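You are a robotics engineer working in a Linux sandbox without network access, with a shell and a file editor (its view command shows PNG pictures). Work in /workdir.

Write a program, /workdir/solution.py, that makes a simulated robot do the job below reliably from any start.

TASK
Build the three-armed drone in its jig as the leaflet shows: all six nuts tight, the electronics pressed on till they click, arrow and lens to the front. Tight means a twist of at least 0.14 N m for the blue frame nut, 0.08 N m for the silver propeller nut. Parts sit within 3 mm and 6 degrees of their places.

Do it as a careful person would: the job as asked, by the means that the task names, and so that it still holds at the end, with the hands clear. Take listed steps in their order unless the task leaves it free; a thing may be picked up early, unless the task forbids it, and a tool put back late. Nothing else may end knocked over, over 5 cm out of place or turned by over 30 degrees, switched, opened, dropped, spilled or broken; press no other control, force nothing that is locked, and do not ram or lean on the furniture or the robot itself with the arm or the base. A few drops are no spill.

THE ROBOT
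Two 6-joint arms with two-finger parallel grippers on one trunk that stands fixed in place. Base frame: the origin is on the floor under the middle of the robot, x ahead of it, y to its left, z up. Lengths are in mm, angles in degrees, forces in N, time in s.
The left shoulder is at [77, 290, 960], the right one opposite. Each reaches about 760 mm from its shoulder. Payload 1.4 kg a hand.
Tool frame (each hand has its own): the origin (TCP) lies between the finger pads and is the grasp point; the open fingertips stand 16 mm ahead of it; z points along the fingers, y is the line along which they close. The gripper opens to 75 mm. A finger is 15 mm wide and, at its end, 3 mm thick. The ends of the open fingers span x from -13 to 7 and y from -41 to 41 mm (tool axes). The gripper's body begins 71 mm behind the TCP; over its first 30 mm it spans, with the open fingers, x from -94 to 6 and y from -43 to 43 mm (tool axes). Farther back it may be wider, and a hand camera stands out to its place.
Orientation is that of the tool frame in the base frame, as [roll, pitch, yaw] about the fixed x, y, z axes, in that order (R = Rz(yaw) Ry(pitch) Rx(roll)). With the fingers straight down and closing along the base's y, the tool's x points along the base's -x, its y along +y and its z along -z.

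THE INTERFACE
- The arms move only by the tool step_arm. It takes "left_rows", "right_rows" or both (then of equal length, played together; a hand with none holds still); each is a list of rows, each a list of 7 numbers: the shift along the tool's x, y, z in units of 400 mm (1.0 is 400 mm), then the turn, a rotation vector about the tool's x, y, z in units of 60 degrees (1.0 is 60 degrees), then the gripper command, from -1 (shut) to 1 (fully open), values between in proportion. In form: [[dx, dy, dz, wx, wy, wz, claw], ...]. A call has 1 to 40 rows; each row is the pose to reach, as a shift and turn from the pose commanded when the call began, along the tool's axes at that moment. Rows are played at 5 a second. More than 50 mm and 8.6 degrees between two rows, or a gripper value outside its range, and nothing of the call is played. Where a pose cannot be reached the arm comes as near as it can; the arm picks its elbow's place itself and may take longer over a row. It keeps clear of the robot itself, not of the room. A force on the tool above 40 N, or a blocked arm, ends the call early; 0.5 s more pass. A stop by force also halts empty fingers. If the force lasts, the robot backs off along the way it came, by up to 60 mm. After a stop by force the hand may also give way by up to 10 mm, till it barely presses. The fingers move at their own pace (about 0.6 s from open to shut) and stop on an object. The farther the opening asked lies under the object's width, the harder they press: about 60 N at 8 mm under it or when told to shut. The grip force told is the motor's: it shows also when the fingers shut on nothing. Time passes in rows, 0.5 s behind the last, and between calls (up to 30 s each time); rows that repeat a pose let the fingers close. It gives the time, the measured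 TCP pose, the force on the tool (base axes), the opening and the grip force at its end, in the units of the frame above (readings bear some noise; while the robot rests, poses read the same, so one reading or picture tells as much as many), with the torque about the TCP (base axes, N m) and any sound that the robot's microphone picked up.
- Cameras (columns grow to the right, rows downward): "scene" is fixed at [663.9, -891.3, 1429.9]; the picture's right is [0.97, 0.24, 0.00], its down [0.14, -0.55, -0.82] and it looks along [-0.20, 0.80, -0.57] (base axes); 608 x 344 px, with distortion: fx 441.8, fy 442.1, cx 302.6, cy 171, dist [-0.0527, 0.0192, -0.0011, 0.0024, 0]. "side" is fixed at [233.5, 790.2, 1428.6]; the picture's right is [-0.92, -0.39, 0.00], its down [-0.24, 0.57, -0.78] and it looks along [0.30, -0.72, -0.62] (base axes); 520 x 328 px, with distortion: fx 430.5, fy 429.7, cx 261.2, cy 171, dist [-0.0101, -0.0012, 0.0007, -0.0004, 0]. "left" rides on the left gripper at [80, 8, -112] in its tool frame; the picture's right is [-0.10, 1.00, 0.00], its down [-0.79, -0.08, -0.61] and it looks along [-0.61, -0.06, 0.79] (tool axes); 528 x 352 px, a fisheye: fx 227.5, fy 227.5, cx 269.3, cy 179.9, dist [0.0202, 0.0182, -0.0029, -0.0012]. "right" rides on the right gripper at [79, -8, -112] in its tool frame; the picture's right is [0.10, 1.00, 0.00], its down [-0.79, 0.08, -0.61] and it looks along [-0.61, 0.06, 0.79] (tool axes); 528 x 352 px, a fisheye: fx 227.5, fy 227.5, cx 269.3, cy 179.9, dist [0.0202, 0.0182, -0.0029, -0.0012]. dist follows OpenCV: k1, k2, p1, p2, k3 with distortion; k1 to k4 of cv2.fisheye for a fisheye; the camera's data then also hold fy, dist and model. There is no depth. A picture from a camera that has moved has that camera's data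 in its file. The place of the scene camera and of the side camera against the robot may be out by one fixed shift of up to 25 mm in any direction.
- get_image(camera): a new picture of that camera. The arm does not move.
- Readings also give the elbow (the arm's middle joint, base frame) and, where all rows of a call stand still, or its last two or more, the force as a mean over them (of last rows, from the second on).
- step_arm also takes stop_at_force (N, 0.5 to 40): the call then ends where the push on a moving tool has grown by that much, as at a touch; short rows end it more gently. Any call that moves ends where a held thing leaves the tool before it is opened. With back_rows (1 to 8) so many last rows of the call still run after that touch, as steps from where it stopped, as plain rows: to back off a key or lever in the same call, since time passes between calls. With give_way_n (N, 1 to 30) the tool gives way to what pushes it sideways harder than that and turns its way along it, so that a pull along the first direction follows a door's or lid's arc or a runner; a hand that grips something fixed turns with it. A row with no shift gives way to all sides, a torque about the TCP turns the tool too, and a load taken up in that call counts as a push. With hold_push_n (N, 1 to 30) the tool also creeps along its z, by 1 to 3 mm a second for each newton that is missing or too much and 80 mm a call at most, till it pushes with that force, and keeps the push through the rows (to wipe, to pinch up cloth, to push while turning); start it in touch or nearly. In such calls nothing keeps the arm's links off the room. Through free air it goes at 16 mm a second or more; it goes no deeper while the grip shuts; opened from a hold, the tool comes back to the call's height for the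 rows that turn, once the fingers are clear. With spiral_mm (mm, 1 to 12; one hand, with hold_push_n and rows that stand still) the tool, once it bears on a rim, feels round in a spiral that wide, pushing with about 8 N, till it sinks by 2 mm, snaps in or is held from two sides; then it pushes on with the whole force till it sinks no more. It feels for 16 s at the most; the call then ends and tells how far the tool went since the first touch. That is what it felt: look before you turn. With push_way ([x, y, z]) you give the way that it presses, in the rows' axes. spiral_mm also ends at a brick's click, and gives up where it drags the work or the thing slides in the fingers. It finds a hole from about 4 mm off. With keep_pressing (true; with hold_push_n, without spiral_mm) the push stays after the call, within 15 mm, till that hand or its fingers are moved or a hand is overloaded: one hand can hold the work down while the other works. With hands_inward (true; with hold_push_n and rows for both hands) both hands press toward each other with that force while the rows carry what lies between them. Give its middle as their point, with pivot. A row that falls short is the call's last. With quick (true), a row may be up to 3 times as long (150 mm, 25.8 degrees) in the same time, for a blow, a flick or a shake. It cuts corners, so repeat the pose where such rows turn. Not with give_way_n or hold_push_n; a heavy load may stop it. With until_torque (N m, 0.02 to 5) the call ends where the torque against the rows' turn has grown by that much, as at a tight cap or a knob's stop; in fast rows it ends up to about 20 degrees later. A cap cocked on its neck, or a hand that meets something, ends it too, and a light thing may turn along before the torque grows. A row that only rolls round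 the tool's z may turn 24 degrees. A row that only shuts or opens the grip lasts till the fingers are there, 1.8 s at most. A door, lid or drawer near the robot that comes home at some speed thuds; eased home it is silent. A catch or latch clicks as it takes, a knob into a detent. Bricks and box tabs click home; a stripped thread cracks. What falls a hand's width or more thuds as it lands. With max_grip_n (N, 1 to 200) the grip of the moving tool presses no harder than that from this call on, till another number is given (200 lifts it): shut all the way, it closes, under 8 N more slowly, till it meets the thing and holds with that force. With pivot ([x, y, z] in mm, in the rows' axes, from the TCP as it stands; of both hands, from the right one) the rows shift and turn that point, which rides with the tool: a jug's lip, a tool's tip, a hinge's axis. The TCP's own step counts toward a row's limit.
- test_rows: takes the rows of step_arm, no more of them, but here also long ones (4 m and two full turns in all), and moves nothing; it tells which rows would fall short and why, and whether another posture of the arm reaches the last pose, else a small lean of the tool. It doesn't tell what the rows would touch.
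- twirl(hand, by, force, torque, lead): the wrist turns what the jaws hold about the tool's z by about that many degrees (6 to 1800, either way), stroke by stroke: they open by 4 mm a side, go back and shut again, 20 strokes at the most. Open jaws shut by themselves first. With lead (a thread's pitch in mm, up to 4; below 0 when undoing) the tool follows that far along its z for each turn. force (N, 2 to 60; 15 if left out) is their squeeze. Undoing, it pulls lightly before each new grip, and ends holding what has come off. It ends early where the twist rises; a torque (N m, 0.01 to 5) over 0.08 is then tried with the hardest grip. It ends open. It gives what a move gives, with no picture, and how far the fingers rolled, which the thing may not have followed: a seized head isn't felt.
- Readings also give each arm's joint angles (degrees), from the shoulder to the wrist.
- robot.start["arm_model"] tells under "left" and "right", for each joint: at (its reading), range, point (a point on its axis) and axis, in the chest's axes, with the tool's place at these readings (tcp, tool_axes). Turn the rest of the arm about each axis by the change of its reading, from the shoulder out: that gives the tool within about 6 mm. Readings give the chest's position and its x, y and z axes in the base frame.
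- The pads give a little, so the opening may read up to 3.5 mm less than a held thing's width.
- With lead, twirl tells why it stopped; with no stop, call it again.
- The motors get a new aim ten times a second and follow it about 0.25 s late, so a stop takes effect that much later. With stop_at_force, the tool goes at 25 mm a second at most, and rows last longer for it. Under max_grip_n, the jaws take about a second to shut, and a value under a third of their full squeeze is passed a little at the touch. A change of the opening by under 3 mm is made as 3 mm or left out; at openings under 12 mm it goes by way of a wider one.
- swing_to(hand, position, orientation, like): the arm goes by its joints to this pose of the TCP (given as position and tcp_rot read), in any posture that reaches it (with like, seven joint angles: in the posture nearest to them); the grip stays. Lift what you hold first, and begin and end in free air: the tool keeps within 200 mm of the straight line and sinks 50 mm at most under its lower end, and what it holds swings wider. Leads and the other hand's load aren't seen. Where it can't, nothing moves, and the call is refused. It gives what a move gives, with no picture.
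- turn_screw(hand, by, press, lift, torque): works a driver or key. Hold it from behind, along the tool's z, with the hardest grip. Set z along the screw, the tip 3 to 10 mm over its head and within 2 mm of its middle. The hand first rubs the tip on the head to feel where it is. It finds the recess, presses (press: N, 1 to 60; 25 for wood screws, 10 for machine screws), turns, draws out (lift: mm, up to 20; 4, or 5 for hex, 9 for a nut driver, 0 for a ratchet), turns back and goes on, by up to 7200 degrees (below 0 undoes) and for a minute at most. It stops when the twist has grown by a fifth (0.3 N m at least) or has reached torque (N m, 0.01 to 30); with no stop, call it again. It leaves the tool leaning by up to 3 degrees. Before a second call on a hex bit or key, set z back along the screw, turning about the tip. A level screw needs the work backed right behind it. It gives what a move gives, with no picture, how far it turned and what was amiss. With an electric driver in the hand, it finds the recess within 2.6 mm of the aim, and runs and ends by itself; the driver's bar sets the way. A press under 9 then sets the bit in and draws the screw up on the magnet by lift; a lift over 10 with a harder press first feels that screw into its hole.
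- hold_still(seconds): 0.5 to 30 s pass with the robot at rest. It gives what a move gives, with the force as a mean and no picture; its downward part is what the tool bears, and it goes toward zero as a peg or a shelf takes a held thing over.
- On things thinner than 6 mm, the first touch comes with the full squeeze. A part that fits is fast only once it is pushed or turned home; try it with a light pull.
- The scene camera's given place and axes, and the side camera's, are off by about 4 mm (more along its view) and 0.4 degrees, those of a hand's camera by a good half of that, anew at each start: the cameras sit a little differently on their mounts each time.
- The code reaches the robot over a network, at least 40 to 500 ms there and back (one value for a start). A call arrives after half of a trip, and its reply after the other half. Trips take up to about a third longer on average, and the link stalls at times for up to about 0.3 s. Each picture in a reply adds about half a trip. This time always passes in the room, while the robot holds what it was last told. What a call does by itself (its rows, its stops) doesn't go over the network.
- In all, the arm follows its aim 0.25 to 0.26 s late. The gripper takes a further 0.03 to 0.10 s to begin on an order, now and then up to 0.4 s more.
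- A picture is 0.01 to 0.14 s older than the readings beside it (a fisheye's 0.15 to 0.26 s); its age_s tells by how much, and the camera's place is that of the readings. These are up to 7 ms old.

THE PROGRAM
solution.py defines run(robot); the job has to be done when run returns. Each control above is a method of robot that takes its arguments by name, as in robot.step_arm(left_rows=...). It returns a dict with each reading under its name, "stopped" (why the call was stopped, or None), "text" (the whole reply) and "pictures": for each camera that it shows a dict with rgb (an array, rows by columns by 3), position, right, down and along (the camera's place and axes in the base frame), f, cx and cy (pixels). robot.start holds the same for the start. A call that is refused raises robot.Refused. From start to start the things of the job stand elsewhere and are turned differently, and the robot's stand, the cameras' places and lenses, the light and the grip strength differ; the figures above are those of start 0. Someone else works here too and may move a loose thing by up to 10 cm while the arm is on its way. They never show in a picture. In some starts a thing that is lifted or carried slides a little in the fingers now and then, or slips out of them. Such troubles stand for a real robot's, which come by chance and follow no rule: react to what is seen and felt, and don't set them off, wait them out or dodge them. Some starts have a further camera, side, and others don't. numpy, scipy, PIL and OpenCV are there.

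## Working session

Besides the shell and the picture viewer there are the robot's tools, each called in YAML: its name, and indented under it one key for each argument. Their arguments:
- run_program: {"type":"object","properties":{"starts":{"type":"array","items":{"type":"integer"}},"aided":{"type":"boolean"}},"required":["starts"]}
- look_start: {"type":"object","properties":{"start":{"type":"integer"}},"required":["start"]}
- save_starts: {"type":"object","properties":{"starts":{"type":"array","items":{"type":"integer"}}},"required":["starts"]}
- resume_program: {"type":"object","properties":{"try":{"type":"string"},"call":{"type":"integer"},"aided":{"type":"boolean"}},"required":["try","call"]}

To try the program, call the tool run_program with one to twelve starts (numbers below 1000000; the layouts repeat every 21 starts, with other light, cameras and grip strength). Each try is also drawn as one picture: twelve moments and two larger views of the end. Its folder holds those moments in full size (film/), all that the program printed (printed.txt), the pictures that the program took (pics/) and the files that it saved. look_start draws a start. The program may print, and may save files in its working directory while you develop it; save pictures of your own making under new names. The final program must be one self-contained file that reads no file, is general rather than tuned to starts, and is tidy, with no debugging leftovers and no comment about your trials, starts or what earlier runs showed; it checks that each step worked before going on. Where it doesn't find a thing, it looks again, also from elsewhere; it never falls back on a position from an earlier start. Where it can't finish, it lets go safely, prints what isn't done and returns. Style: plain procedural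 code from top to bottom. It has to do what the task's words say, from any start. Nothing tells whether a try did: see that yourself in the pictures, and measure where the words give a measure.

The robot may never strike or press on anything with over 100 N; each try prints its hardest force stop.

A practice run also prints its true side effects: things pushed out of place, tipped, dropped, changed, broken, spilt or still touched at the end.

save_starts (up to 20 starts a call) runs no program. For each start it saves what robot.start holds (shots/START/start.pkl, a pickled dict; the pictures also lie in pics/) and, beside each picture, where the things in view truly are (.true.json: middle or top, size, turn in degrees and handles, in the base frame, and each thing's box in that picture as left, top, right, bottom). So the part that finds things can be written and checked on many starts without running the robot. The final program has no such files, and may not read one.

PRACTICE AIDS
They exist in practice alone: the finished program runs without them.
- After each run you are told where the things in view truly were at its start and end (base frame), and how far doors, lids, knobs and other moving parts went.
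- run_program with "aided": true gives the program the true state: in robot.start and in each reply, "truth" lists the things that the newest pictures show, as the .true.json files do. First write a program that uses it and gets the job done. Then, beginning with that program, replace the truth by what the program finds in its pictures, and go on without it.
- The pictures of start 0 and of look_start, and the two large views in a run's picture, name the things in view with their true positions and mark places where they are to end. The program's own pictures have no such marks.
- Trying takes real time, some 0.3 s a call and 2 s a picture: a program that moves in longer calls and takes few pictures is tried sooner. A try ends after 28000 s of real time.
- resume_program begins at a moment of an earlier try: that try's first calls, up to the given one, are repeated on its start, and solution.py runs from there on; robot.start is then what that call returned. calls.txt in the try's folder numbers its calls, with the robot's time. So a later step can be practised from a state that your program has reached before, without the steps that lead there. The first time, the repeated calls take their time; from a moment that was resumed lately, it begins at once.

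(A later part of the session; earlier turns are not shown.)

```bash
cd /workdir; cat src/h_planning.py src/j_survey.py
```

```text
# ---------------------------------------------------------------- room for the hand, ways and grasps

# Where a part may be pinched: point, width, headings of the hand in the part's axes, and a handicap.
# Rough pinches let the part turn in the fingers, and serve only to bring it nearer.
ANY, SQUARE, ALONG, ACROSS, ROUGH = range(0, 360, 15), (0, 90, 180, 270), (0, 180), (90, 270), 10
PINCHES = {
    "arm": [((18, 0, 6), 14, ALONG, 0), ((42, 0, 7), 14, ALONG, 1), ((-10, 0, 6), 14, ALONG, 4), ((60, 0, 6), 14, ALONG, 3),
            ((82, 0, 19), 23.5, ANY, ROUGH)],
    "plate": [((-42, 0, 4), 60, ALONG, 0), ((-30, 0, 4), 60, ALONG, 0), ((38, 0, 3), 60, ALONG, 3), ((-70, 0, 3), 60, ALONG, 5),
              ((62, 0, 3), 60, ALONG, 5), ((38, -19, 22), 4, ANY, ROUGH)],
    "frame nut": [((0, 0, 7), 17, ANY, 0)],
    "battery": [((0, 0, 12), 28, ACROSS, 0), ((0, 0, 12), 54, ALONG, 1), ((0, 14, 12), 28, ACROSS, 3), ((0, -14, 12), 28, ACROSS, 3),
                ((0, 0, 12), 44, (60, 75, 105, 120, 240, 255, 285, 300), ROUGH), ((0, 0, 12), 60, (15, 30, 150, 165, 195, 210, 330, 345), ROUGH)],
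    "controller": [((0, 0, 10), 34, SQUARE, 0), ((0, 0, 10), 46, ANY, ROUGH)],
    "camera": [((0, 0, 13), 19, ALONG, 0), ((0, 0, 13), 26, ANY, ROUGH), ((-4.5, 0, 13), 27, ANY, ROUGH + 2)],
    "receiver": [((0, 0, 10), 18, ALONG, 0), ((0, 0, 10), 14, ACROSS, 0), ((0, 0, 10), 23, ANY, ROUGH)],
    "antenna": [((0, 0, 43), 14.6, ANY, 0), ((0, 0, 24), 3.6, ANY, 2)],
    "GPS": [((0, 0, 13), 25.4, ANY, 0)],
    "propeller": [((0, 0, 5.5), 15, ALONG, 0), ((0, 0, 5.5), 38, [a + b for a in ALONG for b in (-45, -30, -15, 15, 30, 45)], ROUGH),
                  *[((x, 0, 3.5), 22, [a + b for a in ALONG for b in (-15, 0, 15)], ROUGH + 3) for x in (-30, 30)]],
    "propeller nut": [((0, 0, 7), 16.4, ANY, 0)],
}


def skin(form, spacing=3.0):
    """Points on the edges and the upper faces of a shape."""
    if "skin" not in form:
        count = np.ceil(np.linalg.norm(form["b"] - form["a"], axis=1) / spacing).astype(int)
        points = [np.linspace(a, b, n + 1) for a, b, n in zip(form["a"], form["b"], count)]
        low, high = form["a"].min(0), form["a"].max(0)
        floor = np.mgrid[low[0]:high[0]:spacing, low[1]:high[1]:spacing, 0:1].reshape(3, -1).T
        rays = unit(floor - 1e5 * UP)
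        far = cast([(form, np.eye(4))], 1e5 * UP, rays)[0]
        points = np.concatenate(points + [1e5 * UP + rays[far < np.inf] * far[far < np.inf, None]])
        form["skin"] = points[np.unique(np.round(points / 1.5), axis=0, return_index=True)[1]]
    return form["skin"]


def obstacles(job, *left_out):
    return np.concatenate([job["clutter"]] + [carry(at, skin(form)) for form, at in bodies(job, *left_out)])


@functools.lru_cache(maxsize=None)
def hand_solids(width, opening):
    """The half of the hand at positive y, with the room that a finger sweeps between a width and an opening."""
    a, b = width / 2, opening / 2
    waist = rect(-25, 7, a, b + 7.5)
    return [solid(waist, -11, 16, BLACK, rect(-4.5, 7, a, b + 3)), solid(rect(-78, 7, a + 2, b + 36), -71, -11, BLACK, waist),
            solid(rect(-108, 10, -1, max(50, b + 42)), -100, -64, BLACK), solid(rect(-140, -10, -1, 40), -250, -100, BLACK),
            solid(rect(-15, 88, -1, 18), -130, -118, BLACK),
            solid(rect(-11, 11, -1, 26), -22, 2, BLACK, at=pose([80, 0, -112], [0, -37.6, 0]))]


def room(tools, points, width, opening):
    """For each tool pose, how far the hand stays from the points, and its lowest height over the mat."""
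    solids, out = hand_solids(width, opening), np.full(len(tools), 15.0)
    corners = np.concatenate([s["v"] for s in solids])
    corners = np.r_[corners, corners * [1, -1, 1]]
    lowest = (tools[:, 2, :3] @ corners.T - 4 * (corners[:, 2] < -50)).min(1) + tools[:, 2, 3]
    for k, tool in enumerate(tools):
        x, y, z = local = tool[:3, :3].T @ points.T - (tool[:3, 3] @ tool[:3, :3])[:, None]
        local[1] = np.abs(y)
        local = local[:, (z < 23) & (y < opening / 2 + 22 - 0.5 * z) & (np.abs(x) < 30 - 1.2 * z)]
        for s in solids:
            out[k] = (s["normals"] @ local - s["offsets"][:, None]).max(0).min(initial=out[k])
    return out, lowest - MAT_TOP


def grasps(kind):
    """All ways to hold a part: the tool's pose in the part's axes, the width, a merit, and a number shared by alike ones."""
    form = SHAPES[kind]
    if "grasps" not in form:
        found, groups, period = [], {}, 360 // SYMMETRY.get(kind, 1)
        for k, (point, width, yaws, handicap) in enumerate(PINCHES[kind]):
            for yaw in yaws:
                for pitch in (*range(-50, 30, 10), *range(28, 60, 3)):
                    for depth in (2.5, 4, 5.5, 7.5):
                        tool = tool_at(point, yaw, pitch) @ pose([-1.2 - 3 * np.sin(np.radians(pitch)), 0, depth - 16])
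                        name = (k, yaw % period, pitch, depth)
                        found.append(dict(tool=tool, width=width, merit=depth - 1.5 - handicap - 0.12 * abs(pitch - 5), name=name,
                                          rough=handicap >= ROUGH, group=groups.setdefault(name, len(groups))))
        form.update(grasps=found, fits={}, **{key: np.array([g[key] for g in found]) for key in ("tool", "merit", "rough", "group")})
    return form["grasps"]


def reach_rating(hand, tools, hover, least):
    """From 0 down, how near to the arm's limits tool poses are; -inf where they are beyond them or lie too flat."""
    reach = np.minimum(ease(hand, tools), ease(hand, raised(tools, hover)))
    usable = (reach > least) & (np.abs(tools[..., 2, 1]) < 0.3) & (tools[..., 2, 2] < -0.5)
    return np.where(usable, 4 * np.log(np.clip(reach, 1, 30) / 30), -np.inf)


def room_rating(kind, grasp, at, points, extra):
    """From 0 down, how much room a grasp of a part at a pose has, with the fingers extra mm wider; -inf with none."""
    form, width, tool = SHAPES[kind], grasp["width"], at @ grasp["tool"]
    if grasp["group"] not in form["fits"]:
        form["fits"][grasp["group"]] = room(grasp["tool"][None], skin(form), width + 3, width + 3)[0][0] > 0.4
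    if not form["fits"][grasp["group"]]:
        return -np.inf
    free, low = room(np.array([tool, raised(tool, 12)]), points, width, min(width + extra, 75))
    if free.min() < 0.3 or low[0] < min(carry(at, form["a"])[:, 2].min() - MAT_TOP, 0) - 0.5:
        return -np.inf
    return 6 * np.log(min(free.min(), 6) / 6.6 + 0.6 / 6.6)


def best_carry(hand, kind, start, goal, points, exact=True, floor=-60.0):
    """The best alike grasps to take a part at one pose and to put it at another: (rating, taking, putting) or None."""
    every, form, best = grasps(kind), SHAPES[kind], None
    reach = [reach_rating(hand, start @ form["tool"], 0, 3), reach_rating(hand, goal @ form["tool"], 25, 8 if exact else 3)]
    hopes = np.full((3, form["group"].max() + 1), -np.inf)
    for row, values in zip(hopes, (*reach, np.where(form["rough"] & exact, -np.inf, form["merit"]))):
        np.maximum.at(row, form["group"], values)
    for group in np.argsort(-hopes.sum(0)):
        if hopes[:, group].sum() <= floor:
            break
        rating, chosen = hopes[:, group].sum(), []
        for side, (at, extra) in enumerate(((start, 12), (goal, 7))):
            top, members = (floor - rating + hopes[side, group], None), np.flatnonzero(form["group"] == group)
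            for k in members[np.argsort(-reach[side][members], kind="stable")]:
                if reach[side][k] > top[0]:
                    value = reach[side][k] + room_rating(kind, every[k], at, points, extra)
                    top = (value, every[k]) if value > top[0] else top
            if top[1] is None:
                break
            rating += top[0] - hopes[side, group]
            chosen.append(top[1])
        if len(chosen) == 2:
            floor, best = rating, (rating, *chosen)
    return best


def best_way(kind, start, goals, points, exact=True, floor=-60.0):
    """The best carry by either hand to one of some goals: (rating, taking, putting, hand, goal) or None."""
    best = None
    for hand in HANDS:
        for goal in goals:
            found = best_carry(hand, kind, start, goal, points, exact, floor)
            floor, best = (found[0], (*found, hand, goal)) if found else (floor, best)
    return best


def promise(kind, at, points, exact, stages):
    """For poses on the mat (places x headings), how well a hand could carry a part between them and a given pose."""
    every, form, best = grasps(kind), SHAPES[kind], np.full(stages.shape[:2], -np.inf)
    for hand in HANDS:
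        hopes = reach_rating(hand, at @ form["tool"], 25 * exact, 8 if exact else 3) + np.where(form["rough"] & exact, -np.inf, form["merit"])
        tried = set()
        for k in np.argsort(-hopes)[:np.isfinite(hopes).sum()]:
            name = every[k]["name"][:3]
            if len(tried) < 6 and name not in tried:
                rating = hopes[k] + room_rating(kind, every[k], at, points, 7 if exact else 12)
                if rating > -np.inf:
                    tried.add(name)
                    best = np.maximum(best, rating + reach_rating(hand, stages @ every[k]["tool"], 0, 10))
    turns = SYMMETRY.get(kind, 1)
    return np.tile(best.reshape(len(best), turns, -1).max(1), turns)


def best_stage(job, part, goals):
    """The carry to a free place on the mat from where a part best goes on to a goal, and the rating of going on."""
    kind, points = part["kind"], obstacles(job, part)
    body, heights = skin(SHAPES[kind])[::2] * [1, 1, 0], height_map(job, part)
    places = carry(job["jig"], level_grid(MAT_HALF - 15)[::10, ::10].reshape(-1, 3) + [*MAT_MIDDLE, -1])
    turns = np.array([pose(turn=[0, 0, heading(job["jig"]) + yaw]) @ pose(-body.mean(0)) for yaw in range(0, 360, 15)])
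    stages = np.array([pose(place) for place in places])[:, None] @ turns
    free = np.zeros(stages.shape[:2])
    for k, turn in enumerate(turns):
        spots = places[:, None] + carry(turn, body)
        on_mat = (np.abs(carry(inverse(job["jig"]), spots)[..., :2] - MAT_MIDDLE) < MAT_HALF + 8).all((1, 2))
        free[:, k] = np.where(on_mat & (heights[map_cells(spots)].max(1) <= MAT_TOP), 0, -np.inf)
    handy = -45 - np.linalg.norm(stages[..., :2, 3] - [380, 0], axis=-1) / 20
    onward = np.max([handy] + [promise(kind, goal, points, True, stages) for goal in goals[::2]], 0)
    hopes = free + promise(kind, part["at"], points, False, stages) + onward - np.linalg.norm(stages[..., :2, 3] - goals[0][:2, 3], axis=-1) / 150
    best = (-np.inf, None, None)
    for _ in range(10):
        cell = np.unravel_index(hopes.argmax(), hopes.shape)
        first = best_way(kind, part["at"], [stages[cell]], points, False) if hopes[cell] > -np.inf else None
        if first:
            second = (best_way(kind, stages[cell], goals[::2], points) or [handy[cell]])[0]
            best = (first[0] / 2 + second, first, second) if first[0] / 2 + second > best[0] else best
        hopes[np.linalg.norm(places - places[cell[0]], axis=1) < 45] -= 3
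    return best[1:]


def height_map(job, *left_out):
    """The greatest height within about 14 mm of each place of a 4 mm grid."""
    heights, points = np.full((300, 400), MAT_TOP, np.float32), obstacles(job, *left_out)
    np.maximum.at(heights, map_cells(points), points[:, 2])
    return cv2.dilate(heights, cv2.getStructuringElement(cv2.MORPH_ELLIPSE, (9, 9)))


def map_cells(points):
    return tuple(np.clip((points[..., k] + shift) / 4, 0, last).astype(int) for k, shift, last in ((0, 100, 299), (1, 800, 399)))


def above(hand, at, height):
    """A pose raised, and drawn toward the shoulder where it would else stretch the arm more."""
    least = min(joints_for(hand, at)[1], 14) - 0.1
    ways = np.array([pose(d * unit((SHOULDER[hand] - at[:3, 3]) * [1, 1, 0]) + height * UP) for d in range(0, 150, 2)]) @ at
    return ways[np.argmax(joints_for(hand, ways)[1] > least)]


def travel(job, hand, goal, opening=None):
    """Takes a hand up, over everything that is known, and down to a pose."""
    start, part, heights = wish(job, hand), job[hand]["held"], height_map(job)
    solids = hand_solids(0, round(max(job[hand]["width"], opening or 0)))
    hull = np.concatenate([np.linspace(s["v"][a], s["v"][b], 7) for s in solids for a, b in s["edges"][:, :2]])
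    hull = np.concatenate([hull, hull * [1, -1, 1]] + ([carry(part["grip"], skin(SHAPES[part["kind"]])[::3])] if part else []))
    for level in np.arange(min(start[2, 3], goal[2, 3]), 1000, 10):
        ends = [above(hand, at, max(level - at[2, 3], 0)) for at in (start, goal)]
        a, b = (joints_for(hand, at)[0] for at in ends)
        count = int(max(np.linalg.norm(gap(*ends)[:3]) / 28, np.linalg.norm(gap(*ends)[3:]) / 6, np.abs(b - a).max() / 6)) + 2
        way = [tool_for(hand, q) for q in np.linspace(a, b, count)]
        points = np.array([carry(at, hull) for at in way])
        if (points[..., 2] - heights[map_cells(points)]).min() > 10:
            break
    rise = line(start, ends[0], 12) + [ends[0]] if np.linalg.norm(gap(start, ends[0])[:3]) > 3 else []
    fall = [ends[1]] + line(ends[1], goal, 12) if np.linalg.norm(gap(goal, ends[1])[:3]) > 3 else []
    return move(job, hand, rise + ([] if opening is None else [opening]) + way[1:] + fall + [goal])


def park(job, hand):
    side = np.sign(SHOULDER[hand][1])
    home = tool_at([290, 420 * side, 960], 25 * side, 15)
    if np.linalg.norm(gap(home, wish(job, hand))[:3]) > 30:
        travel(job, hand, home)


def other(hand):
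    return HANDS[hand == "left"]

# ---------------------------------------------------------------- looking round

def begin(robot):
    """The job's record: the hands, the model of their errors, and the parts found so far."""
    job = dict(robot=robot, heard="", jig=None, parts=[], lost=[], clutter=np.zeros((0, 3)), model=np.r_[0, 0, 0, ERRORS, ERRORS],
               doubt=np.diag(np.r_[30, 30, 8, ERRORS_SPREAD, ERRORS_SPREAD] ** 2), left={}, right={})
    take_readings(job, robot.start)
    for hand in HANDS:
        job[hand].update(aim=job[hand]["read"], opening=75.0, held=None, mount=find_mount(job, hand, robot.start["pictures"][hand]))
        level = tool_at(SHOULDER[hand] + [390, 0, -110])
        learn(job, lambda model: (level, true_pose(job, hand, level, model)), np.diag([2, 2, 1, 1e4, 1e4, 1e4]))
    return job


def bearing(hand, point):
    return np.degrees(np.arctan2(point[1] - SHOULDER[hand][1], point[0] - SHOULDER[hand][0]))


def nearer_hand(point):
    return HANDS[bool(point[1] < 0)]


def look_at(job, hand, point, distance=270, twist=0, pitch=-5):
    """Takes a hand to where its camera shows a point clear of the fingers, about as asked, and takes a picture."""
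    asked = [(d, slant, t, p) for d in range(distance, 560, 25) for slant in (10, 18, 25) for t in (twist, twist / 2, 0)
             for p in range(-20, 46, 5)]
    asked.sort(key=lambda a: (a[0] - distance) / 4 + abs(a[1] - 14) + abs(a[2] - twist) + abs(a[3] - pitch))
    for d, slant, t, p in asked:
        at = tool_at(point, bearing(hand, point) + t, p) @ pose(
            [d * np.sin(np.radians(slant)) - 80, 0, 112 - d * np.cos(np.radians(slant))])
        if at[2, 3] > MAT_TOP + 115 and ease(hand, at) > 10:
            break
    park(job, other(hand))
    travel(job, hand, at, 75)
    return snap(job, hand)


def set_jig(job, at):
    job.update(jig=at, parts=[dict(kind="lower plate", state="fitted", at=at)])


def spot_jig(job, point):
    """Looks at a point; tells the jig's likeliest pose in that picture and the share of its edges found there."""
    stand = merged([(SHAPES["jig"], np.eye(4)), (SHAPES["lower plate"], np.eye(4))])
    view, best = look_at(job, nearer_hand(point), [*point, MAT_TOP], 320), (0, None)
    mask_out(view, view["near"])
    for score, at in search([view], stand, np.eye(4), pose([*point, MAT_TOP + 1]), (250, 250), range(0, 360, 8), 2):
        for turn in (0, 180):
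            set_jig(job, at @ pose(turn=[0, 0, turn]))
            share = sight_jig(job, view, True)[2]
            say("jig?", score, share, job["jig"][:3, 3], heading(job["jig"]))  #DBG
            best = (share, job["jig"]) if share > best[0] else best
    job.update(jig=None, parts=[])
    return best


def find_jig(job):
    """Looks for the jig from several places. Tells whether it was found."""
    for point in ([450, 60], [450, -60], [430, 300], [430, -300], [600, 150], [600, -150], [280, 100], [280, -100]):
        share, at = spot_jig(job, point)
        if share > 0.6 and np.linalg.norm(at[:2, 3] - point) > 100:
            share, at = spot_jig(job, at[:2, 3])
        if share > 0.7:
            job["model"][:3] = at[0, 3], at[1, 3], heading(at)
            set_jig(job, at)
            return True
    return False


def survey(job, spots=((-70, 170), (-330, -165, 0, 165, 330)), **more):
    """Pictures of the whole mat and its surroundings."""
    points = [carry(job["jig"], [x, y, 0]) for k, y in enumerate(spots[1]) for x in spots[0][::(-1) ** k]]
    views = []
    for hand in HANDS:
        for point in points:
            if nearer_hand(point) == hand:
                views.append(look_at(job, hand, point, **more))
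                anchor(job, views[-1])
    return views


def calibrate(job):
    """Learns the jig's place and the arms' errors from pictures of the jig, taken in different postures."""
    views = []
    for hand in HANDS:
        for k, (distance, twist, pitch) in enumerate(((270, 0, 0), (240, 75, -5), (240, -75, -5), (240, 0, 40))):
            views.append(look_at(job, hand, carry(job["jig"], [20, 0, 0]), distance, twist, pitch))
            anchor(job, views[-1], wide=k < 3)
            set_jig(job, jig_pose(job["model"]))
    job["doubt"][:3], job["doubt"][:, :3] = 0, 0
    for view in views:
        if view["seen"] is not None:
            place_view(job, view, job["jig"] @ view["seen"])
    return [view for view in views if view["seen"] is not None]


def table_area(job):
    return job["jig"] @ pose([52, 0, -1]), (240, 430)


def find_clutter(job, views):
    """Notes where wood lies on the mat that is not the jig: the plate's rest."""
    area = job["jig"] @ pose([*MAT_MIDDLE, 7])
    wood = cv2.morphologyEx(colour_map(views, "wood", area, MAT_HALF - 8), cv2.MORPH_OPEN, np.ones((2, 2)))
    job["clutter"] = carry(area, level_grid(MAT_HALF - 8)[wood > 0.5])


def look_for(job, point, **more):
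    """Looks for the missing parts round a point, from one place and then from others."""
    views = []
    for twist in (0, 50, -50):
        if any(missing(job, kind) for kind in KIT):
            views.append(look_at(job, nearer_hand(point), [*point[:2], MAT_TOP], twist=twist, **more))
            anchor(job, views[-1])
            find_parts(job, views, pose([*point[:2], MAT_TOP]), (160, 160))


def locate(job, kind):
    """Looks for lost parts where they were last, and everywhere, until a loose part of a kind is known."""
    while job["lost"]:
        look_for(job, job["lost"].pop(), distance=240)
    for spots, twist in ((((-70, 170), (-330, -165, 0, 165, 330)), 30), (((-120, 40, 200), (-370, -220, -70, 70, 220, 370)), -30)):
        if not loose(job, kind):
            find_parts(job, survey(job, spots, distance=230, twist=twist), *table_area(job))
    if not loose(job, kind):
        raise Setback(f"no loose {kind} is to be seen")


def loose(job, kind):
    return [part for part in job["parts"] if part["kind"] == kind and part["state"] == "loose"]
```

```bash
cd /workdir; cat src/i_handling.py src/k_build.py
```

```text
# ---------------------------------------------------------------- taking and putting parts

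LEAD_IN = np.array([0.7, 0.5, -1.0, 0.5, 0.5, 0.7])


def goal_of(seat):
    return seat["base"]["at"] @ pose(seat["place"], [0, 0, seat["yaw"]])


def refit_held(job, view, part):
    """Corrects a held part's pose in the fingers, also where it has slid. Tells what share of its edges is found."""
    form, tool = SHAPES[part["kind"]], view["tool"]
    others, prior, pinch = bodies(job, near=tool[:3, 3]), tool @ part["taken"], carry(tool, [1, 0, 11])
    at, share, _ = fit([view], form, tool @ part["grip"], [0.5, 0.3, 0.5, 0.5, 1, 0.5], others, (3, 2, 1.5), pinch, prior, tool[:3, :3])
    if share < 0.9 * part["share"]:
        for pitch, turns, gain in ((0, [0.5, 1.5, 0.5], 0.06), (0, [5, 10, 3], 0.15), (-10, [5, 10, 3], 0.15), (10, [5, 10, 3], 0.15)):
            start = slide(view, form, about(pinch, turn=pitch * tool[:3, 1]) @ prior, 11, others)
            slid, more, _ = fit([view], form, start, [1.2, 0.7, 1.2, *turns], others, (5, 4, 3, 2, 1.5), pinch, prior, tool[:3, :3])
            if more > share + gain:
                at, share, part["taken"] = slid, more, inverse(tool) @ slid
                say("    slid", gap(inverse(tool) @ at, inverse(tool) @ prior), share)  #DBG
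    part.update(grip=inverse(tool) @ at, share=min(max(share, 0.55), 0.95 * part["share"] + 0.05 * share))
    say("    held", gap(part["grip"], part["taken"]), share)  #DBG
    return share


def tip_height(tool):
    return carry(tool, [[7, 0, 16], [-5, 0, 16]])[:, 2].min()


def descend(job, hand, at, height=16.0, lead=0.0, **options):
    """Comes down slowly onto a pose; with a lead, each joint turns the same way at the end, whatever its friction."""
    way = line(above(hand, at, height), at, 2.5)
    for k, share in enumerate(lead * np.clip(1 - np.arange(len(way)) / 5, 0, 1)):
        way[k] = tool_for(hand, joints_for(hand, way[k])[0] + share * LEAD_IN)
    return move(job, hand, line(wish(job, hand), way[0], 12) + way + [at], **options)


def ground_under(job, at):
    on_mat = (np.abs(carry(inverse(job["jig"]), at[:3, 3])[:2] - MAT_MIDDLE) < MAT_HALF).all()
    return MAT_TOP if on_mat else MAT_TOP - 2


def reach_round(job, hand, part, grasp):
    """Brings the open fingers round a part, touching the mat once for its height. Gives the last view."""
    trim, drop, ground = np.array([0, 0, -2.5]), None, ground_under(job, part["at"])
    flat = carry(part["at"], SHAPES[part["kind"]]["a"])[:, 2].min() < MAT_TOP + 2.5 and lean(part["at"]) < 2.5
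    if flat:
        ground = carry(part["at"], SHAPES[part["kind"]]["a"])[:, 2].min()
    for attempt in range(5):
        goal = part["at"] @ grasp["tool"]
        clear = tip_height(goal) - ground
        touch = attempt > 0 and flat and clear < (12 if drop is None else 2)
        goal = above(hand, goal, 14) if attempt == 0 else goal
        descend(job, hand, pose(np.r_[trim[:2], -clear - 10] if touch else trim) @ goal, 26 if touch else 16)
        view = snap(job, hand)
        drop = ground - tip_height(view["tool"]) if touch else drop
        if abs(drop or 0) > 7:
            raise Setback(f"the fingers stop on something beside the {part['kind']}")
        place_view(job, view, raised(view["tool"], drop or 0))
        part["share"] = refit(job, part, [view], [3, 3, 0.1, 0.5, 0.5, 2] if flat else [3, 3, 2, 1, 1, 2], 6)
        miss = gap(above(hand, part["at"] @ grasp["tool"], 14 * (attempt == 0)), view["tool"])[:3]
        say("  miss", miss, part["share"], drop, clear)  #DBG
        if part["share"] < 0.3:
            raise Setback(f"the {part['kind']} is not where it was")
        off = np.abs([miss @ np.cross(view["tool"][:3, 1], UP), miss @ view["tool"][:3, 1], miss[2] * (clear >= 2)])
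        if attempt > 0 and (off < np.array([1.5, 1.8, 1.0]) + 0.25 * attempt).all():
            break
        trim = trim + (np.r_[0.6 * miss[:2], -drop] if touch else 0.6 * miss)
    return view


def take(job, hand, part, grasp, alike):
    """Picks a part up with a grasp, and from then on counts it as held with an alike one."""
    arm, before = job[hand], part["at"]
    park(job, other(hand))
    travel(job, hand, above(hand, part["at"] @ grasp["tool"], 45), min(grasp["width"] + 14, 75))
    share = refit(job, part, [observe(job, hand)], [6, 6, 1.5, 1, 1, 5], 14)
    say("take", part["kind"], hand, grasp["name"], share, gap(part["at"], before), part["at"][:3, 3])  #DBG
    truth(job, part["at"][:3, 3])  #DBG
    if share < 0.45 or np.linalg.norm(gap(part["at"], before)[:2]) > 12:
        raise Setback(f"the {part['kind']} is not where it was")
    seen = inverse(reach_round(job, hand, part, grasp)["tool"]) @ part["at"] @ grasp["tool"]
    move(job, hand, [0, 0], max_grip_n=200)
    say("  width", arm["width"], gap(seen, np.eye(4)))  #DBG
    if not (0.3 if grasp["rough"] else 0.9) * grasp["width"] - 3 < arm["width"] < grasp["width"] + 3:
        raise Setback(f"the fingers did not close on the {part['kind']}")
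    grip = pose(seen[:3, 3] * [1, 0, 1], turn_of(seen) * [0, 1, 0]) @ inverse(alike["tool"])
    part.update(state="held", grip=grip, taken=grip, width=arm["width"])
    arm["held"] = part
    slide_to(job, hand, above(hand, true_pose(job, hand), 20), 5)
    if not grasp["rough"]:
        refit_held(job, snap(job, hand), part)


def let_go(job, hand, state):
    arm, part = job[hand], job[hand]["held"]
    part.update(state=state, at=true_pose(job, hand) @ part["grip"])
    arm["held"] = None
    back_off(job, hand)


def back_off(job, hand):
    """Opens the fingers a little and raises them."""
    move(job, hand, [min(job[hand]["width"] + 8 * (job[hand]["opening"] == 0), 75)] * 2, max_grip_n=200)
    slide_to(job, hand, above(hand, true_pose(job, hand), 35), 5)


def put_down(job, hand, stage):
    """Sets the held part down on the mat, and notes that it has to be found anew."""
    part = job[hand]["held"]
    at = stage @ inverse(part["grip"])
    travel(job, hand, above(hand, at, 16))
    descend(job, hand, raised(at, -9), 20)
    say("  put down", gap(true_pose(job, hand), at), job[hand]["force"])  #DBG
    slide_to(job, hand, raised(true_pose(job, hand), -3))
    let_go(job, hand, "loose")
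    forget(job, part, stage[:3, 3])


def refit_drone(job, view):
    """Follows the play that the drone has in its jig."""
    others = [(SHAPES["jig"], job["jig"])] + carried(job, view)
    moved, share, _ = fit([view], merged(fitted(job)), np.eye(4), [0.8, 0.8, 0, 0, 0, 0.6], others, (3, 2, 1.5), job["jig"][:3, 3])
    for part in job["parts"]:
        if part["state"] == "fitted" and share > 0.4:
            part["at"] = moved @ part["at"]
    say("    drone", share, gap(inverse(job["jig"]) @ job["parts"][0]["at"], np.eye(4))[[0, 1, 5]], view["seen"] is not None)  #DBG


def sight_seat(job, hand, seat):
    """A picture, with the drone and the part that bears a seat fitted to it."""
    view = observe(job, hand)
    refit_drone(job, view)
    share = refit(job, seat["base"], [view], [0.3, 0.3, 0, 0, 0, 0.5])
    say("    base", share, gap(inverse(job["jig"]) @ seat["base"]["at"], np.eye(4)))  #DBG
    return view


def offset(kind, at, goal):
    """Shift and turn from a part's pose to a goal; round parts may have any heading."""
    miss = gap(goal, at)
    if SYMMETRY.get(kind, 1) > 2:
        miss[3:] = np.degrees(np.cross(at[:3, 2], goal[:3, 2]))
    return miss


def misfit(job, hand, seat):
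    """Shift and turn that would bring the held part onto its seat, as the hand's camera shows both, and its place."""
    view, part = sight_seat(job, hand, seat), job[hand]["held"]
    refit_held(job, view, part)
    at = view["tool"] @ part["grip"]
    miss = offset(part["kind"], at, raised(goal_of(seat), seat["rest"]))
    say("  misfit", miss, "F", job[hand]["force"])  #DBG
    return miss, at[:3, 3]


def line_up(job, hand, seat):
    """Holds the part right over its seat, a little higher than where it can touch. Gives the wish that would seat it."""
    height = seat["entry"] + 5
    at = raised(goal_of(seat) @ inverse(job[hand]["held"]["grip"]), seat["rest"] + height - 2.5)
    travel(job, hand, above(hand, at, 22))
    for gain in (1.0, 0.7, 0.5):
        descend(job, hand, at, 20, 1)
        miss, place = misfit(job, hand, seat)
        miss[2] += height
        at = about(place, gain * miss[:3], gain * miss[3:]) @ wish(job, hand)
        if np.linalg.norm(miss[:2]) < 1.5 and np.abs(miss[2:]).max() < 1.5:
            break
    return raised(at, -height)


def feel_in(job, hand, level, radii):
    """Circles, bearing down lightly, until the hand sinks under a level. Tells whether it did."""
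    for radius in radii:
        if true_pose(job, hand)[2, 3] > level:
            at, spiral = wish(job, hand), radius * np.r_[0.5, np.ones(7), 0.5, 0, 0]
            move(job, hand, [pose([r * np.cos(0.9 * k), r * np.sin(0.9 * k), 0]) @ at for k, r in enumerate(spiral)])
            say("  circled", radius, true_pose(job, hand)[2, 3] - level)  #DBG
    return true_pose(job, hand)[2, 3] <= level


def insert(job, hand, seat):
    """Lowers the held part onto its seat, as far as it goes without force."""
    home, entry = line_up(job, hand, seat), seat["entry"]
    for attempt in range(5):
        descend(job, hand, raised(home, entry - 7), 28, 1)
        miss, place = misfit(job, hand, seat)
        seated = true_pose(job, hand)[2, 3] + miss[2]
        if feel_in(job, hand, seated + entry - min(3, entry / 2), (2.5, 4)):
            slide_to(job, hand, raised(home, -4), 2.5, 1)
            say("  down", true_pose(job, hand)[2, 3] - seated)  #DBG
            feel_in(job, hand, seated + 1.5, (2, 3))
            miss, place = misfit(job, hand, seat)
            if miss[2] > -2.5:
                return
        home = about(place, 0.7 * miss[:3] * [1, 1, 0], 0.7 * miss[3:] * UP) @ home
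    raise Setback(f"the {seat['kind']} does not go onto its seat")


def press(job, hand, point):
    """Pushes straight down at a point, harder and harder, until there is a click. Tells whether there was one."""
    at, forces = true_pose(job, hand), [0]
    for most in (10, 15, 20, 25, 30):
        if "click" not in job["heard"]:
            forces += range(forces[-1] + 1, most + 1)
            move(job, hand, [pushed(hand, at, point, force) for force in forces[-10 if most == 10 else -5:] + [most]])
            say("  press", most, gap(true_pose(job, hand), at), job[hand]["force"])  #DBG
    at = true_pose(job, hand)
    move(job, hand, [pushed(hand, at, point, force) for force in np.linspace(forces[-1], 1, 8)])
    return "click" in job["heard"]


# ---------------------------------------------------------------- tightening nuts

def nut_grasp(place, yaw, pitch):
    return tool_at(place + [0, 0, 7.5], yaw, pitch) @ pose([-1.2 - 3 * np.sin(np.radians(pitch)), 0, 4 - 16])


def best_stroke(job, part, place):
    """The hand and the tool poses, 5 degrees apart, of the longest clockwise stroke round a nut."""
    points, best = obstacles(job, part), (-np.inf, None, None)
    points = points[np.linalg.norm(points - place, axis=1) < 220]
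    for hand in HANDS:
        for pitch in range(0, 56, 5):
            tools = np.array([nut_grasp(place, bearing(hand, place) + yaw, pitch) for yaw in range(150, -151, -5)])
            usable = np.minimum(ease(hand, tools), ease(hand, raised(tools, 12)) + 4) > 10
            usable[usable] = np.min(room(tools[usable], points, 15, 27), 0) > 1.5
            for first, last in np.flatnonzero(np.diff(np.r_[0, usable, 0])).reshape(-1, 2):
                count = min(last - first, 39)
                first = np.clip(11, first, last - count)
                if count > 5 and count - pitch / 5 > best[0]:
                    best = (count - pitch / 5, hand, tools[first:first + count])
    return best[1:]


def tighten(job, seat, part):
    """Runs a nut down stroke by stroke, until it stands against the twist asked for."""
    place = goal_of(seat)[:3, 3]
    hand, stroke = best_stroke(job, part, place)
    if hand is None:
        raise Setback(f"no room to turn the {part['kind']}")
    say("stroke", hand, len(stroke) * 5, lean(stroke[0] @ pose(turn=[0, 180, 0])))  #DBG
    rows = list(stroke[np.linspace(0, len(stroke) - 1, len(stroke) // 4 + 2).round().astype(int)])
    park(job, other(hand))
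    travel(job, hand, above(hand, rows[0], 35), 27)
    sight_seat(job, hand, seat)
    shift = pose(goal_of(seat)[:3, 3] - place - [0, 0, 2])
    rows = [shift @ at for at in rows]
    descend(job, hand, rows[0], 25)
    say("  at nut", gap(true_pose(job, hand), rows[0]))  #DBG
    twists = []
    for count in range(int(12 * 72 / (len(stroke) - 1))):
        move(job, hand, [0] + rows[1:], quick=True, max_grip_n=seat["squeeze"])
        twists.append(job[hand]["torque"][2])
        say("  stroke", count, "w", job[hand]["width"], "T", job[hand]["torque"], "F", job[hand]["force"], gap(true_pose(job, hand), rows[-1]))  #DBG
        if job[hand]["width"] < 10:
            raise Setback(f"the {part['kind']} is not between the fingers")
        if len(twists) > 1 and min(twists[-2:]) > seat["twist"]:
            break
        move(job, hand, [27] + rows[-2::-1], quick=True)
    back_off(job, hand)
    part["at"] = goal_of(seat)


# ---------------------------------------------------------------- the leaflet's steps
# A seat: the kind of part, which earlier part bears it (0 is the lower plate) and its place and heading there,
# how high over that the part rests until it is pressed or turned home, and how much higher it first meets the seat.

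def seat_for(kind, on, place, yaw=0, rest=0.0, entry=0.0, **more):
    return dict(kind=kind, on=on, place=place, yaw=yaw, rest=rest, entry=entry, **more)


SEATS = [
    *[seat_for("arm", 0, (*stud, 30), yaw, entry=23.5) for stud, yaw in zip(STUDS, (90, -90, 0))],
    seat_for("plate", 0, (0, 0, 39.5), entry=14.5),
    *[seat_for("frame nut", 0, (*stud, 42.3), rest=6, entry=6, squeeze=30, twist=0.2) for stud in STUDS],
    *[seat_for(kind, 4, (*POCKETS[kind][:2], 2.5), entry=3.5, clicks=True) for kind in ("battery", "controller", "camera", "receiver")],
    seat_for("antenna", 4, (-78, -21, 6), entry=8.5, clicks=True),
    seat_for("GPS", 4, (38, -19, 27), entry=9, clicks=True),
    *[seat_for("propeller", on, (82, 0, 24.4), 90, entry=18.5) for on in (1, 2, 3)],
    *[seat_for("propeller nut", on, (82, 0, 32.4), rest=5, entry=6, squeeze=20, twist=0.12) for on in (1, 2, 3)],
]


def fetch(job, seat):
    """Picks up a part for a seat, by way of a handier place if need be. Gives the hand that holds it."""
    kind, yaws = seat["kind"], range(0, 180, 15) if seat["kind"] == "propeller" else [seat["yaw"]]
    for staged in range(4):
        locate(job, kind)
        goals = [raised(goal_of(dict(seat, yaw=yaw)), seat["rest"]) for yaw in yaws]
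        ways = [(best_way(kind, part["at"], goals, obstacles(job, part)), part) for part in loose(job, kind)]
        way, part = max(ways, key=lambda entry: entry[0][0] if entry[0] else -np.inf)
        rating, exact = way[0] if way else -np.inf, True
        for _, candidate in ways if rating < -7 and (staged == 0 or not way) else ():
            first, onward = best_stage(job, candidate, goals)
            if first and min(onward, first[0] + 8) - 4 > rating:
                way, part, rating, exact = first, candidate, min(onward, first[0] + 8) - 4, False
        if not way:
            raise Setback(f"no way to pick up the {kind}")
        _, taking, putting, hand, goal = way
        say("PLAN", kind, hand, rating, exact, taking["name"])  #DBG
        job["target"] = part
        take(job, hand, part, taking, putting)
        if exact:
            seat["yaw"] = heading(inverse(seat["base"]["at"]) @ goal)
            return hand
        put_down(job, hand, goal)
    raise Setback(f"the {kind} cannot be brought within easy reach")


def check_seated(job, hand, seat, part, rest=0.0):
    """Looks whether a part that was let go sits on its seat."""
    part["state"] = "loose"
    view = sight_seat(job, hand, seat)
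    goal = part["at"] = raised(goal_of(seat), rest)
    share = refit(job, part, [view], [1.5, 1.5, 2, 1.5, 1.5, 2])
    miss = offset(part["kind"], part["at"], goal)
    say("CHECK", part["kind"], share, miss)  #DBG
    truth(job, part["at"][:3, 3])  #DBG
    if share < 0.35 or np.linalg.norm(miss[:3]) > 4 or np.linalg.norm(miss[3:]) > 5:
        raise Setback(f"the {part['kind']} is not on its seat")
    part.update(state="fitted", at=goal)


def fill(job, seat):
    """Puts a part on a seat and makes it fast. Gives the part."""
    hand = fetch(job, seat)
    part, job["heard"] = job[hand]["held"], ""
    dump(job, "held%d" % [s is seat for s in SEATS].index(True))  #DBG
    insert(job, hand, seat)
    if "clicks" in seat and not press(job, hand, goal_of(seat)[:3, 3]):
        raise Setback(f"the {part['kind']} does not click")
    let_go(job, hand, "loose")
    check_seated(job, hand, seat, part, seat["rest"] * ("twist" in seat))
    if "twist" in seat:
        tighten(job, seat, part)
        check_seated(job, hand, seat, part)
    return part


def recover(job):
    """After a setback: sets down what is held, clears the hands, and has the part in question looked for anew."""
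    for hand in HANDS:
        part = job[hand]["held"]
        if part:
            slide_to(job, hand, above(hand, true_pose(job, hand), 35), 5)
            put_down(job, hand, part["at"])
        elif true_pose(job, hand)[2, 3] < MAT_TOP + 130:
            back_off(job, hand)
    if job.get("target") is not None and any(p is job["target"] for p in job["parts"]):
        forget(job, job["target"], job["target"]["at"][:3, 3])
    job["target"] = None


def assemble(job):
    """Goes through the leaflet's steps, trying each several times, as far as it gets."""
    for seat in SEATS[len(job["built"]) - 1:]:
        seat["base"] = job["built"][seat["on"]]
        dump(job, "seat%d" % (len(job["built"]) - 1))  #DBG
        for attempt in range(5):
            try:
                if attempt:
                    recover(job)
                job["built"].append(fill(job, seat))
                break
            except Setback as reason:
                print(f"Setback: {reason}.")
                say("SETBACK", reason, job["robot"].n)  #DBG
        else:
            return


def run(robot):
    robot = Timed(robot)  #DBG
    job = begin(robot)
    if not find_jig(job):
        print("Not done: the jig was not found.")
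        return
    views = calibrate(job) + survey(job)
    find_parts(job, views, *table_area(job))
    find_clutter(job, views)
    job["built"] = job["parts"][:1]
    assemble(job)
    left = [seat["kind"] for seat in SEATS[len(job["built"]) - 1:]]
    for hand in HANDS:
        park(job, hand)
    print("Not fitted: " + ", ".join(left) + "." if left else "The drone is built.")
    robot.report()  #DBG
```

```bash
cd /workdir; cat dev/xlib2.py dev/ld.py dev/pv.py; cat dev/x17.py; ls; ls runs | tail -20
```

```text
import pickle, time, json
np.set_printoptions(suppress=True,precision=2,linewidth=200)
_LOG=open('log.txt','w')
def say(*a): print(*[round(float(x),2) if isinstance(x,(float,np.floating)) else x for x in a],flush=True,file=_LOG)
NAMES={'motor arm':('arm',0,(31.65,0,22)),'orange propeller':('propeller',0,(0,0,4)),'upper frame plate':('plate',90,(-7,0,18)),'blue frame nut':('frame nut',0,(0,0,6)),'silver propeller nut':('propeller nut',0,(0,0,9.4)),'flight controller':('controller',90,(0,0,7)),'flight battery':('battery',90,(0,0,9)),'nose camera':('camera',90,(-4.7,0,10.3))}
def truth_parts(truth):
    out=[]
    for t in truth:
        if t['name'] not in NAMES: continue
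        k,dy,c=NAMES[t['name']]; out.append(dict(kind=k,state='loose',at=pose(t['centre'],[0,0,t['yaw']+dy])@pose(-np.array(c))))
    return out
def dump(job,name):
    n=job['robot'].n
    pickle.dump({k:v for k,v in job.items() if k not in('robot','views')},open('%s_%d.pkl'%(name,n),'wb')); say('DUMP',name,n,'t',job['robot'].last.get('t'))
def restore(robot,path):
    job=pickle.load(open(path,'rb')); job['robot']=robot; robot.n=int(path[:-4].split('_')[-1]); return job
def of(job,kind,state='loose'): return [p for p in job['parts'] if p['kind']==kind and p['state']==state]
def state(job,h,tag): say(tag,'lag',gap(job[h]['read'],job[h]['aim']),'F',job[h]['force'],'T',job[h]['torque'],'w',job[h]['width'])
class Timed:
    def __init__(s,r): s.r=r; s.t={}; s.start=s.last=r.start; s.Refused=r.Refused; s.t0=time.time(); s.truth=r.start.get('truth'); s.n=0; s.pics=0
    def __getattr__(s,n):
        def f(**k):
            t=time.time(); s.n+=1; r=getattr(s.r,n)(**k); e=s.t.setdefault(n,[0,0]); e[0]+=1; e[1]+=time.time()-t
            if 't' in r: s.last=r
            s.truth=r.get('truth') or s.truth
            if n=='get_image': s.pics+=1
            else:
                l=[x for x in r['text'].split('\n') if x and not x.startswith(('left_','right_','left joints allow','right joints allow','chest','t:','truth'))]
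                if l: say('HEARD',s.n,r.get('t'),l)
            return r
        return f
    def report(s): say('TIME',time.time()-s.t0,'cpu',time.process_time(),'sim',s.last.get('t'),{k:(a,round(b)) for k,(a,b) in s.t.items()})
def truth(job,near,name=''):
    T=[t for t in getattr(job['robot'],'truth',None) or [] if name in t['name']]
    if T: t=min(T,key=lambda t:np.linalg.norm(np.array(t['centre'])-near)); say('   TRUTH',t['name'],carry(inverse(job['jig']),t['centre']),t.get('size'),wrap(t.get('yaw',0)-heading(job['jig'])),{k:v for k,v in t.items() if k not in('box','name','centre','size','yaw')})
def resume(robot,path,n):
    """job from a dump, brought to the state after call n"""
    robot=Timed(robot); job=restore(robot,path); robot.n=n; take_readings(job,robot.start); return robot,job
def tr(job,near,name=''):
    job['robot'].get_image(camera='left' if near[1]>0 else 'right'); truth(job,near,name)
import glob,sys,pickle,json
sys.path.insert(0,'/workdir/dev')
for _f in sorted(glob.glob('/workdir/src/*.py')):
    exec(compile(open(_f).read(),_f,'exec'))
def sheet(ims,cols,path,scale=1):
    ims=[np.clip(i,0,255).astype(np.uint8) for i in ims]
    ims=[cv2.resize(i,None,fx=scale,fy=scale,interpolation=cv2.INTER_CUBIC) if scale!=1 else i for i in ims]
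    H=max(i.shape[0] for i in ims);W=max(i.shape[1] for i in ims)
    rows=(len(ims)+cols-1)//cols
    out=np.zeros((rows*H,cols*W,3),np.uint8)
    for k,i in enumerate(ims):
        out[k//cols*H:k//cols*H+i.shape[0],k%cols*W:k%cols*W+i.shape[1]]=i
        cv2.putText(out,str(k),(k%cols*W+3,k//cols*H+14),0,0.5,(255,255,0),1)
    cv2.imwrite(path,out[:,:,::-1])
def overlay(view,bodies,centre=None,size=(200,150),z=3,others=(),gain=1.0):
    c=view['c'] if centre is None else project(view,np.array(centre,float))
    o=c-np.array(size)/2
    M=np.array([[z,0,-o[0]*z],[0,z,-o[1]*z]],float)
    im=np.clip(cv2.warpAffine(view['rgb']*gain,M,(int(size[0]*z),int(size[1]*z)),flags=cv2.INTER_CUBIC),0,255).astype(np.uint8).copy()
    for k,(f,a) in enumerate(bodies):
        e=outline(view,f,a,list(others)+[b for j,b in enumerate(bodies) if j!=k],spacing=max(1.0,4/z),most=3000)
        for p in e['pixels']:
            q=(p-o)*z
            if 0<=q[0]<im.shape[1]-1 and 0<=q[1]<im.shape[0]-1: im[int(round(q[1])),int(round(q[0]))]=(0,255,0)
    return im
def orthov(view,at,w,h,res):
    u,v=np.meshgrid(np.arange(-w/2,w/2,res),np.arange(h/2,-h/2,-res))
    X=carry(at,np.stack([u,v,0*u],-1))
    return cv2.remap(view['rgb'],np.float32(project(view,X)),None,cv2.INTER_CUBIC)
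np.set_printoptions(suppress=True,precision=2,linewidth=200)
def say(*a): print(*[round(float(x),2) if isinstance(x,(float,np.floating)) else x for x in a],flush=True)
def load_pic(path):
    p=json.load(open(path[:-4]+'.json')); p['rgb']=cv2.imread(path)[:,:,::-1].copy(); return p
_NM={}
def load_view(job,path,width,start=0):
    h='left' if 'left' in path else 'right'
    if (start,h) not in _NM:
        st=pickle.load(open(f'/workdir/shots/{start}/start.pkl','rb')); j={k:{} for k in HANDS}; take_readings(j,st)
        _NM[start,h]=inverse(j[h]['read'])@make_view(st['pictures'][h])['at']
    p=load_pic(path); job[h].update(read=make_view(p)['at']@inverse(_NM[start,h]),width=width)
    return snap(job,h,p)
_x=open('/workdir/dev/xlib2.py').read(); exec(_x[_x.index('NAMES='):_x.index('def dump')])
def cal_survey(s):
    import os
    f=f'/tmp/cal{s}.pkl'
    if os.path.exists(f): return pickle.load(open(f,'rb'))
    D=pickle.load(open(f'/workdir/runs/022_start{s}/survey.pkl','rb'))
    class R: start=D['start']
    job=begin(R); true=pickle.load(open('/workdir/dev/SS.pkl','rb'))[s][0]; del job['robot']
    at=pose([6,-5,0])@true@pose(turn=[0,0,3]); job['model'][:3]=at[0,3],at[1,3],heading(at); set_jig(job,at); V=[]
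    for k,r in enumerate(D['views']):
        job[r['hand']].update(read=r['read'],width=r['width']); v=snap(job,r['hand'],r['picture']); anchor(job,v,k%10<3); set_jig(job,jig_pose(job['model'])); V.append(v)
    for v in V: place_view(job,v,job['jig']@v['seen'] if v['seen'] is not None else true_pose(job,v['hand'],v['read']))
    pickle.dump((job,V,dict(truth=D['truth'])),open(f,'wb')); return job,V,D
def truth(*a): pass
def pic_at(run,call):
    import re
    run='/workdir/runs/'+run
    calls=[int(re.match(r'\s*(\d+)',l).group(1)) for l in open(run+'/calls.txt') if 'get_image' in l]
    pics=sorted(glob.glob(run+'/pics/*.png'),key=lambda p:int(re.match(r'\d+',p.split('/')[-1]).group()))
    return pics[len(pics)-len(calls)+calls.index(call)]
def view_at(job,run,call,width):
    path=pic_at(run,call); h='left' if 'left' in path else 'right'; run='/workdir/runs/'+run
    p0=load_pic(f'{run}/pics/000_{h}.png'); S=json.load(open(run+'/start.json')) if False else None
    p=load_pic(path); job[h].update(read=make_view(p)['at']@inverse(NOMINAL[h]),width=width)
    return snap(job,h,p)
def _nom():
    st=pickle.load(open('/workdir/shots/0/start.pkl','rb')); j={k:{} for k in HANDS}; take_readings(j,st)
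    return {h:inverse(j[h]['read'])@make_view(st['pictures'][h])['at'] for h in HANDS}
NOMINAL=_nom()
def use_start(s):
    st=pickle.load(open(f'/workdir/shots/{s%21}/start.pkl','rb')); j={k:{} for k in HANDS}; take_readings(j,st)
    NOMINAL.update({h:inverse(j[h]['read'])@make_view(st['pictures'][h])['at'] for h in HANDS})
def calls_of(run):
    import re
    return [int(re.match(r'\s*(\d+)',l).group(1)) for l in open('/workdir/runs/'+run+'/calls.txt') if 'get_image' in l]
# usage: pv.py run firstcall lastcall [crop]  -> /tmp/pv.png : the program's pictures between two calls
import sys,glob,re,cv2,numpy as np
run='/workdir/runs/'+sys.argv[1]; a,b=int(sys.argv[2]),int(sys.argv[3]); crop=len(sys.argv)>4
calls=[int(re.match(r'\s*(\d+)',l).group(1)) for l in open(run+'/calls.txt') if 'get_image' in l]
pics=sorted(glob.glob(run+'/pics/*.png'),key=lambda p:int(re.match(r'\d+',p.split('/')[-1]).group()))
pics=pics[len(pics)-len(calls):] if len(pics)>=len(calls) else pics; calls=calls[len(calls)-len(pics):]
ims=[]
for c,p in zip(calls,pics):
    if a<=c<=b:
        im=cv2.imread(p)
        if crop: im=cv2.resize(im[100:270,170:370],None,fx=2,fy=2,interpolation=cv2.INTER_CUBIC)
        cv2.putText(im,str(c),(3,16),0,0.6,(0,255,255),2); ims.append(im)
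if len(ims)>12: ims=[ims[int(i)] for i in np.linspace(0,len(ims)-1,12)]
cols=4 if crop else 3; H=max(i.shape[0] for i in ims);W=max(i.shape[1] for i in ims); cols=min(cols,len(ims))
out=np.zeros(((len(ims)+cols-1)//cols*H,cols*W,3),np.uint8)
for k,i in enumerate(ims): out[k//cols*H:k//cols*H+i.shape[0],k%cols*W:k%cols*W+i.shape[1]]=i
cv2.imwrite('/tmp/pv.png',out); print(len(ims))
def run(robot):
    robot=Timed(robot); job=begin(robot); find_jig(job); calibrate(job); D=[]
    for h in HANDS:
        park(job,other(h))
        for x,tw,pitch,w in ((-32,0,0,0),(-32,60,10,0),(-32,-60,10,30),(-32,0,35,0),(-32,0,10,30)):
            c=carry(job['jig'],[x,0,30]); T=tool_at(c,bearing(h,c)+tw,pitch)@pose([-7,0,-16])
            if ease(h,T)<5: continue
            travel(job,h,raised(T,30),w); descend(job,h,raised(T,-10),26); p=robot.get_image(camera=h)['pictures'][h]; v=snap(job,h,p)
            tool,cov,share=sight_jig(job,v); D.append((h,p,job[h]['read'],job[h]['width']))
            say(h,tw,pitch,w,'kin',tip_height(v['tool'])-773,'seen',tip_height(tool)-773,share,'F',job[h]['force'][2])
    del job['robot']; pickle.dump((job,D,robot.start),open('touch.pkl','wb'))
dev
mk.sh
pics
runs
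shots
solution.py
src
start0
022_start17
022_start18
022_start19
022_start2
022_start4
022_start5
022_start8
022_start9
023_start0
023_start18
023_start8
024_start0
024_start1
024_start4
024_start9
025_start1
026_start0
026_start1
026_start4
026_start9
```

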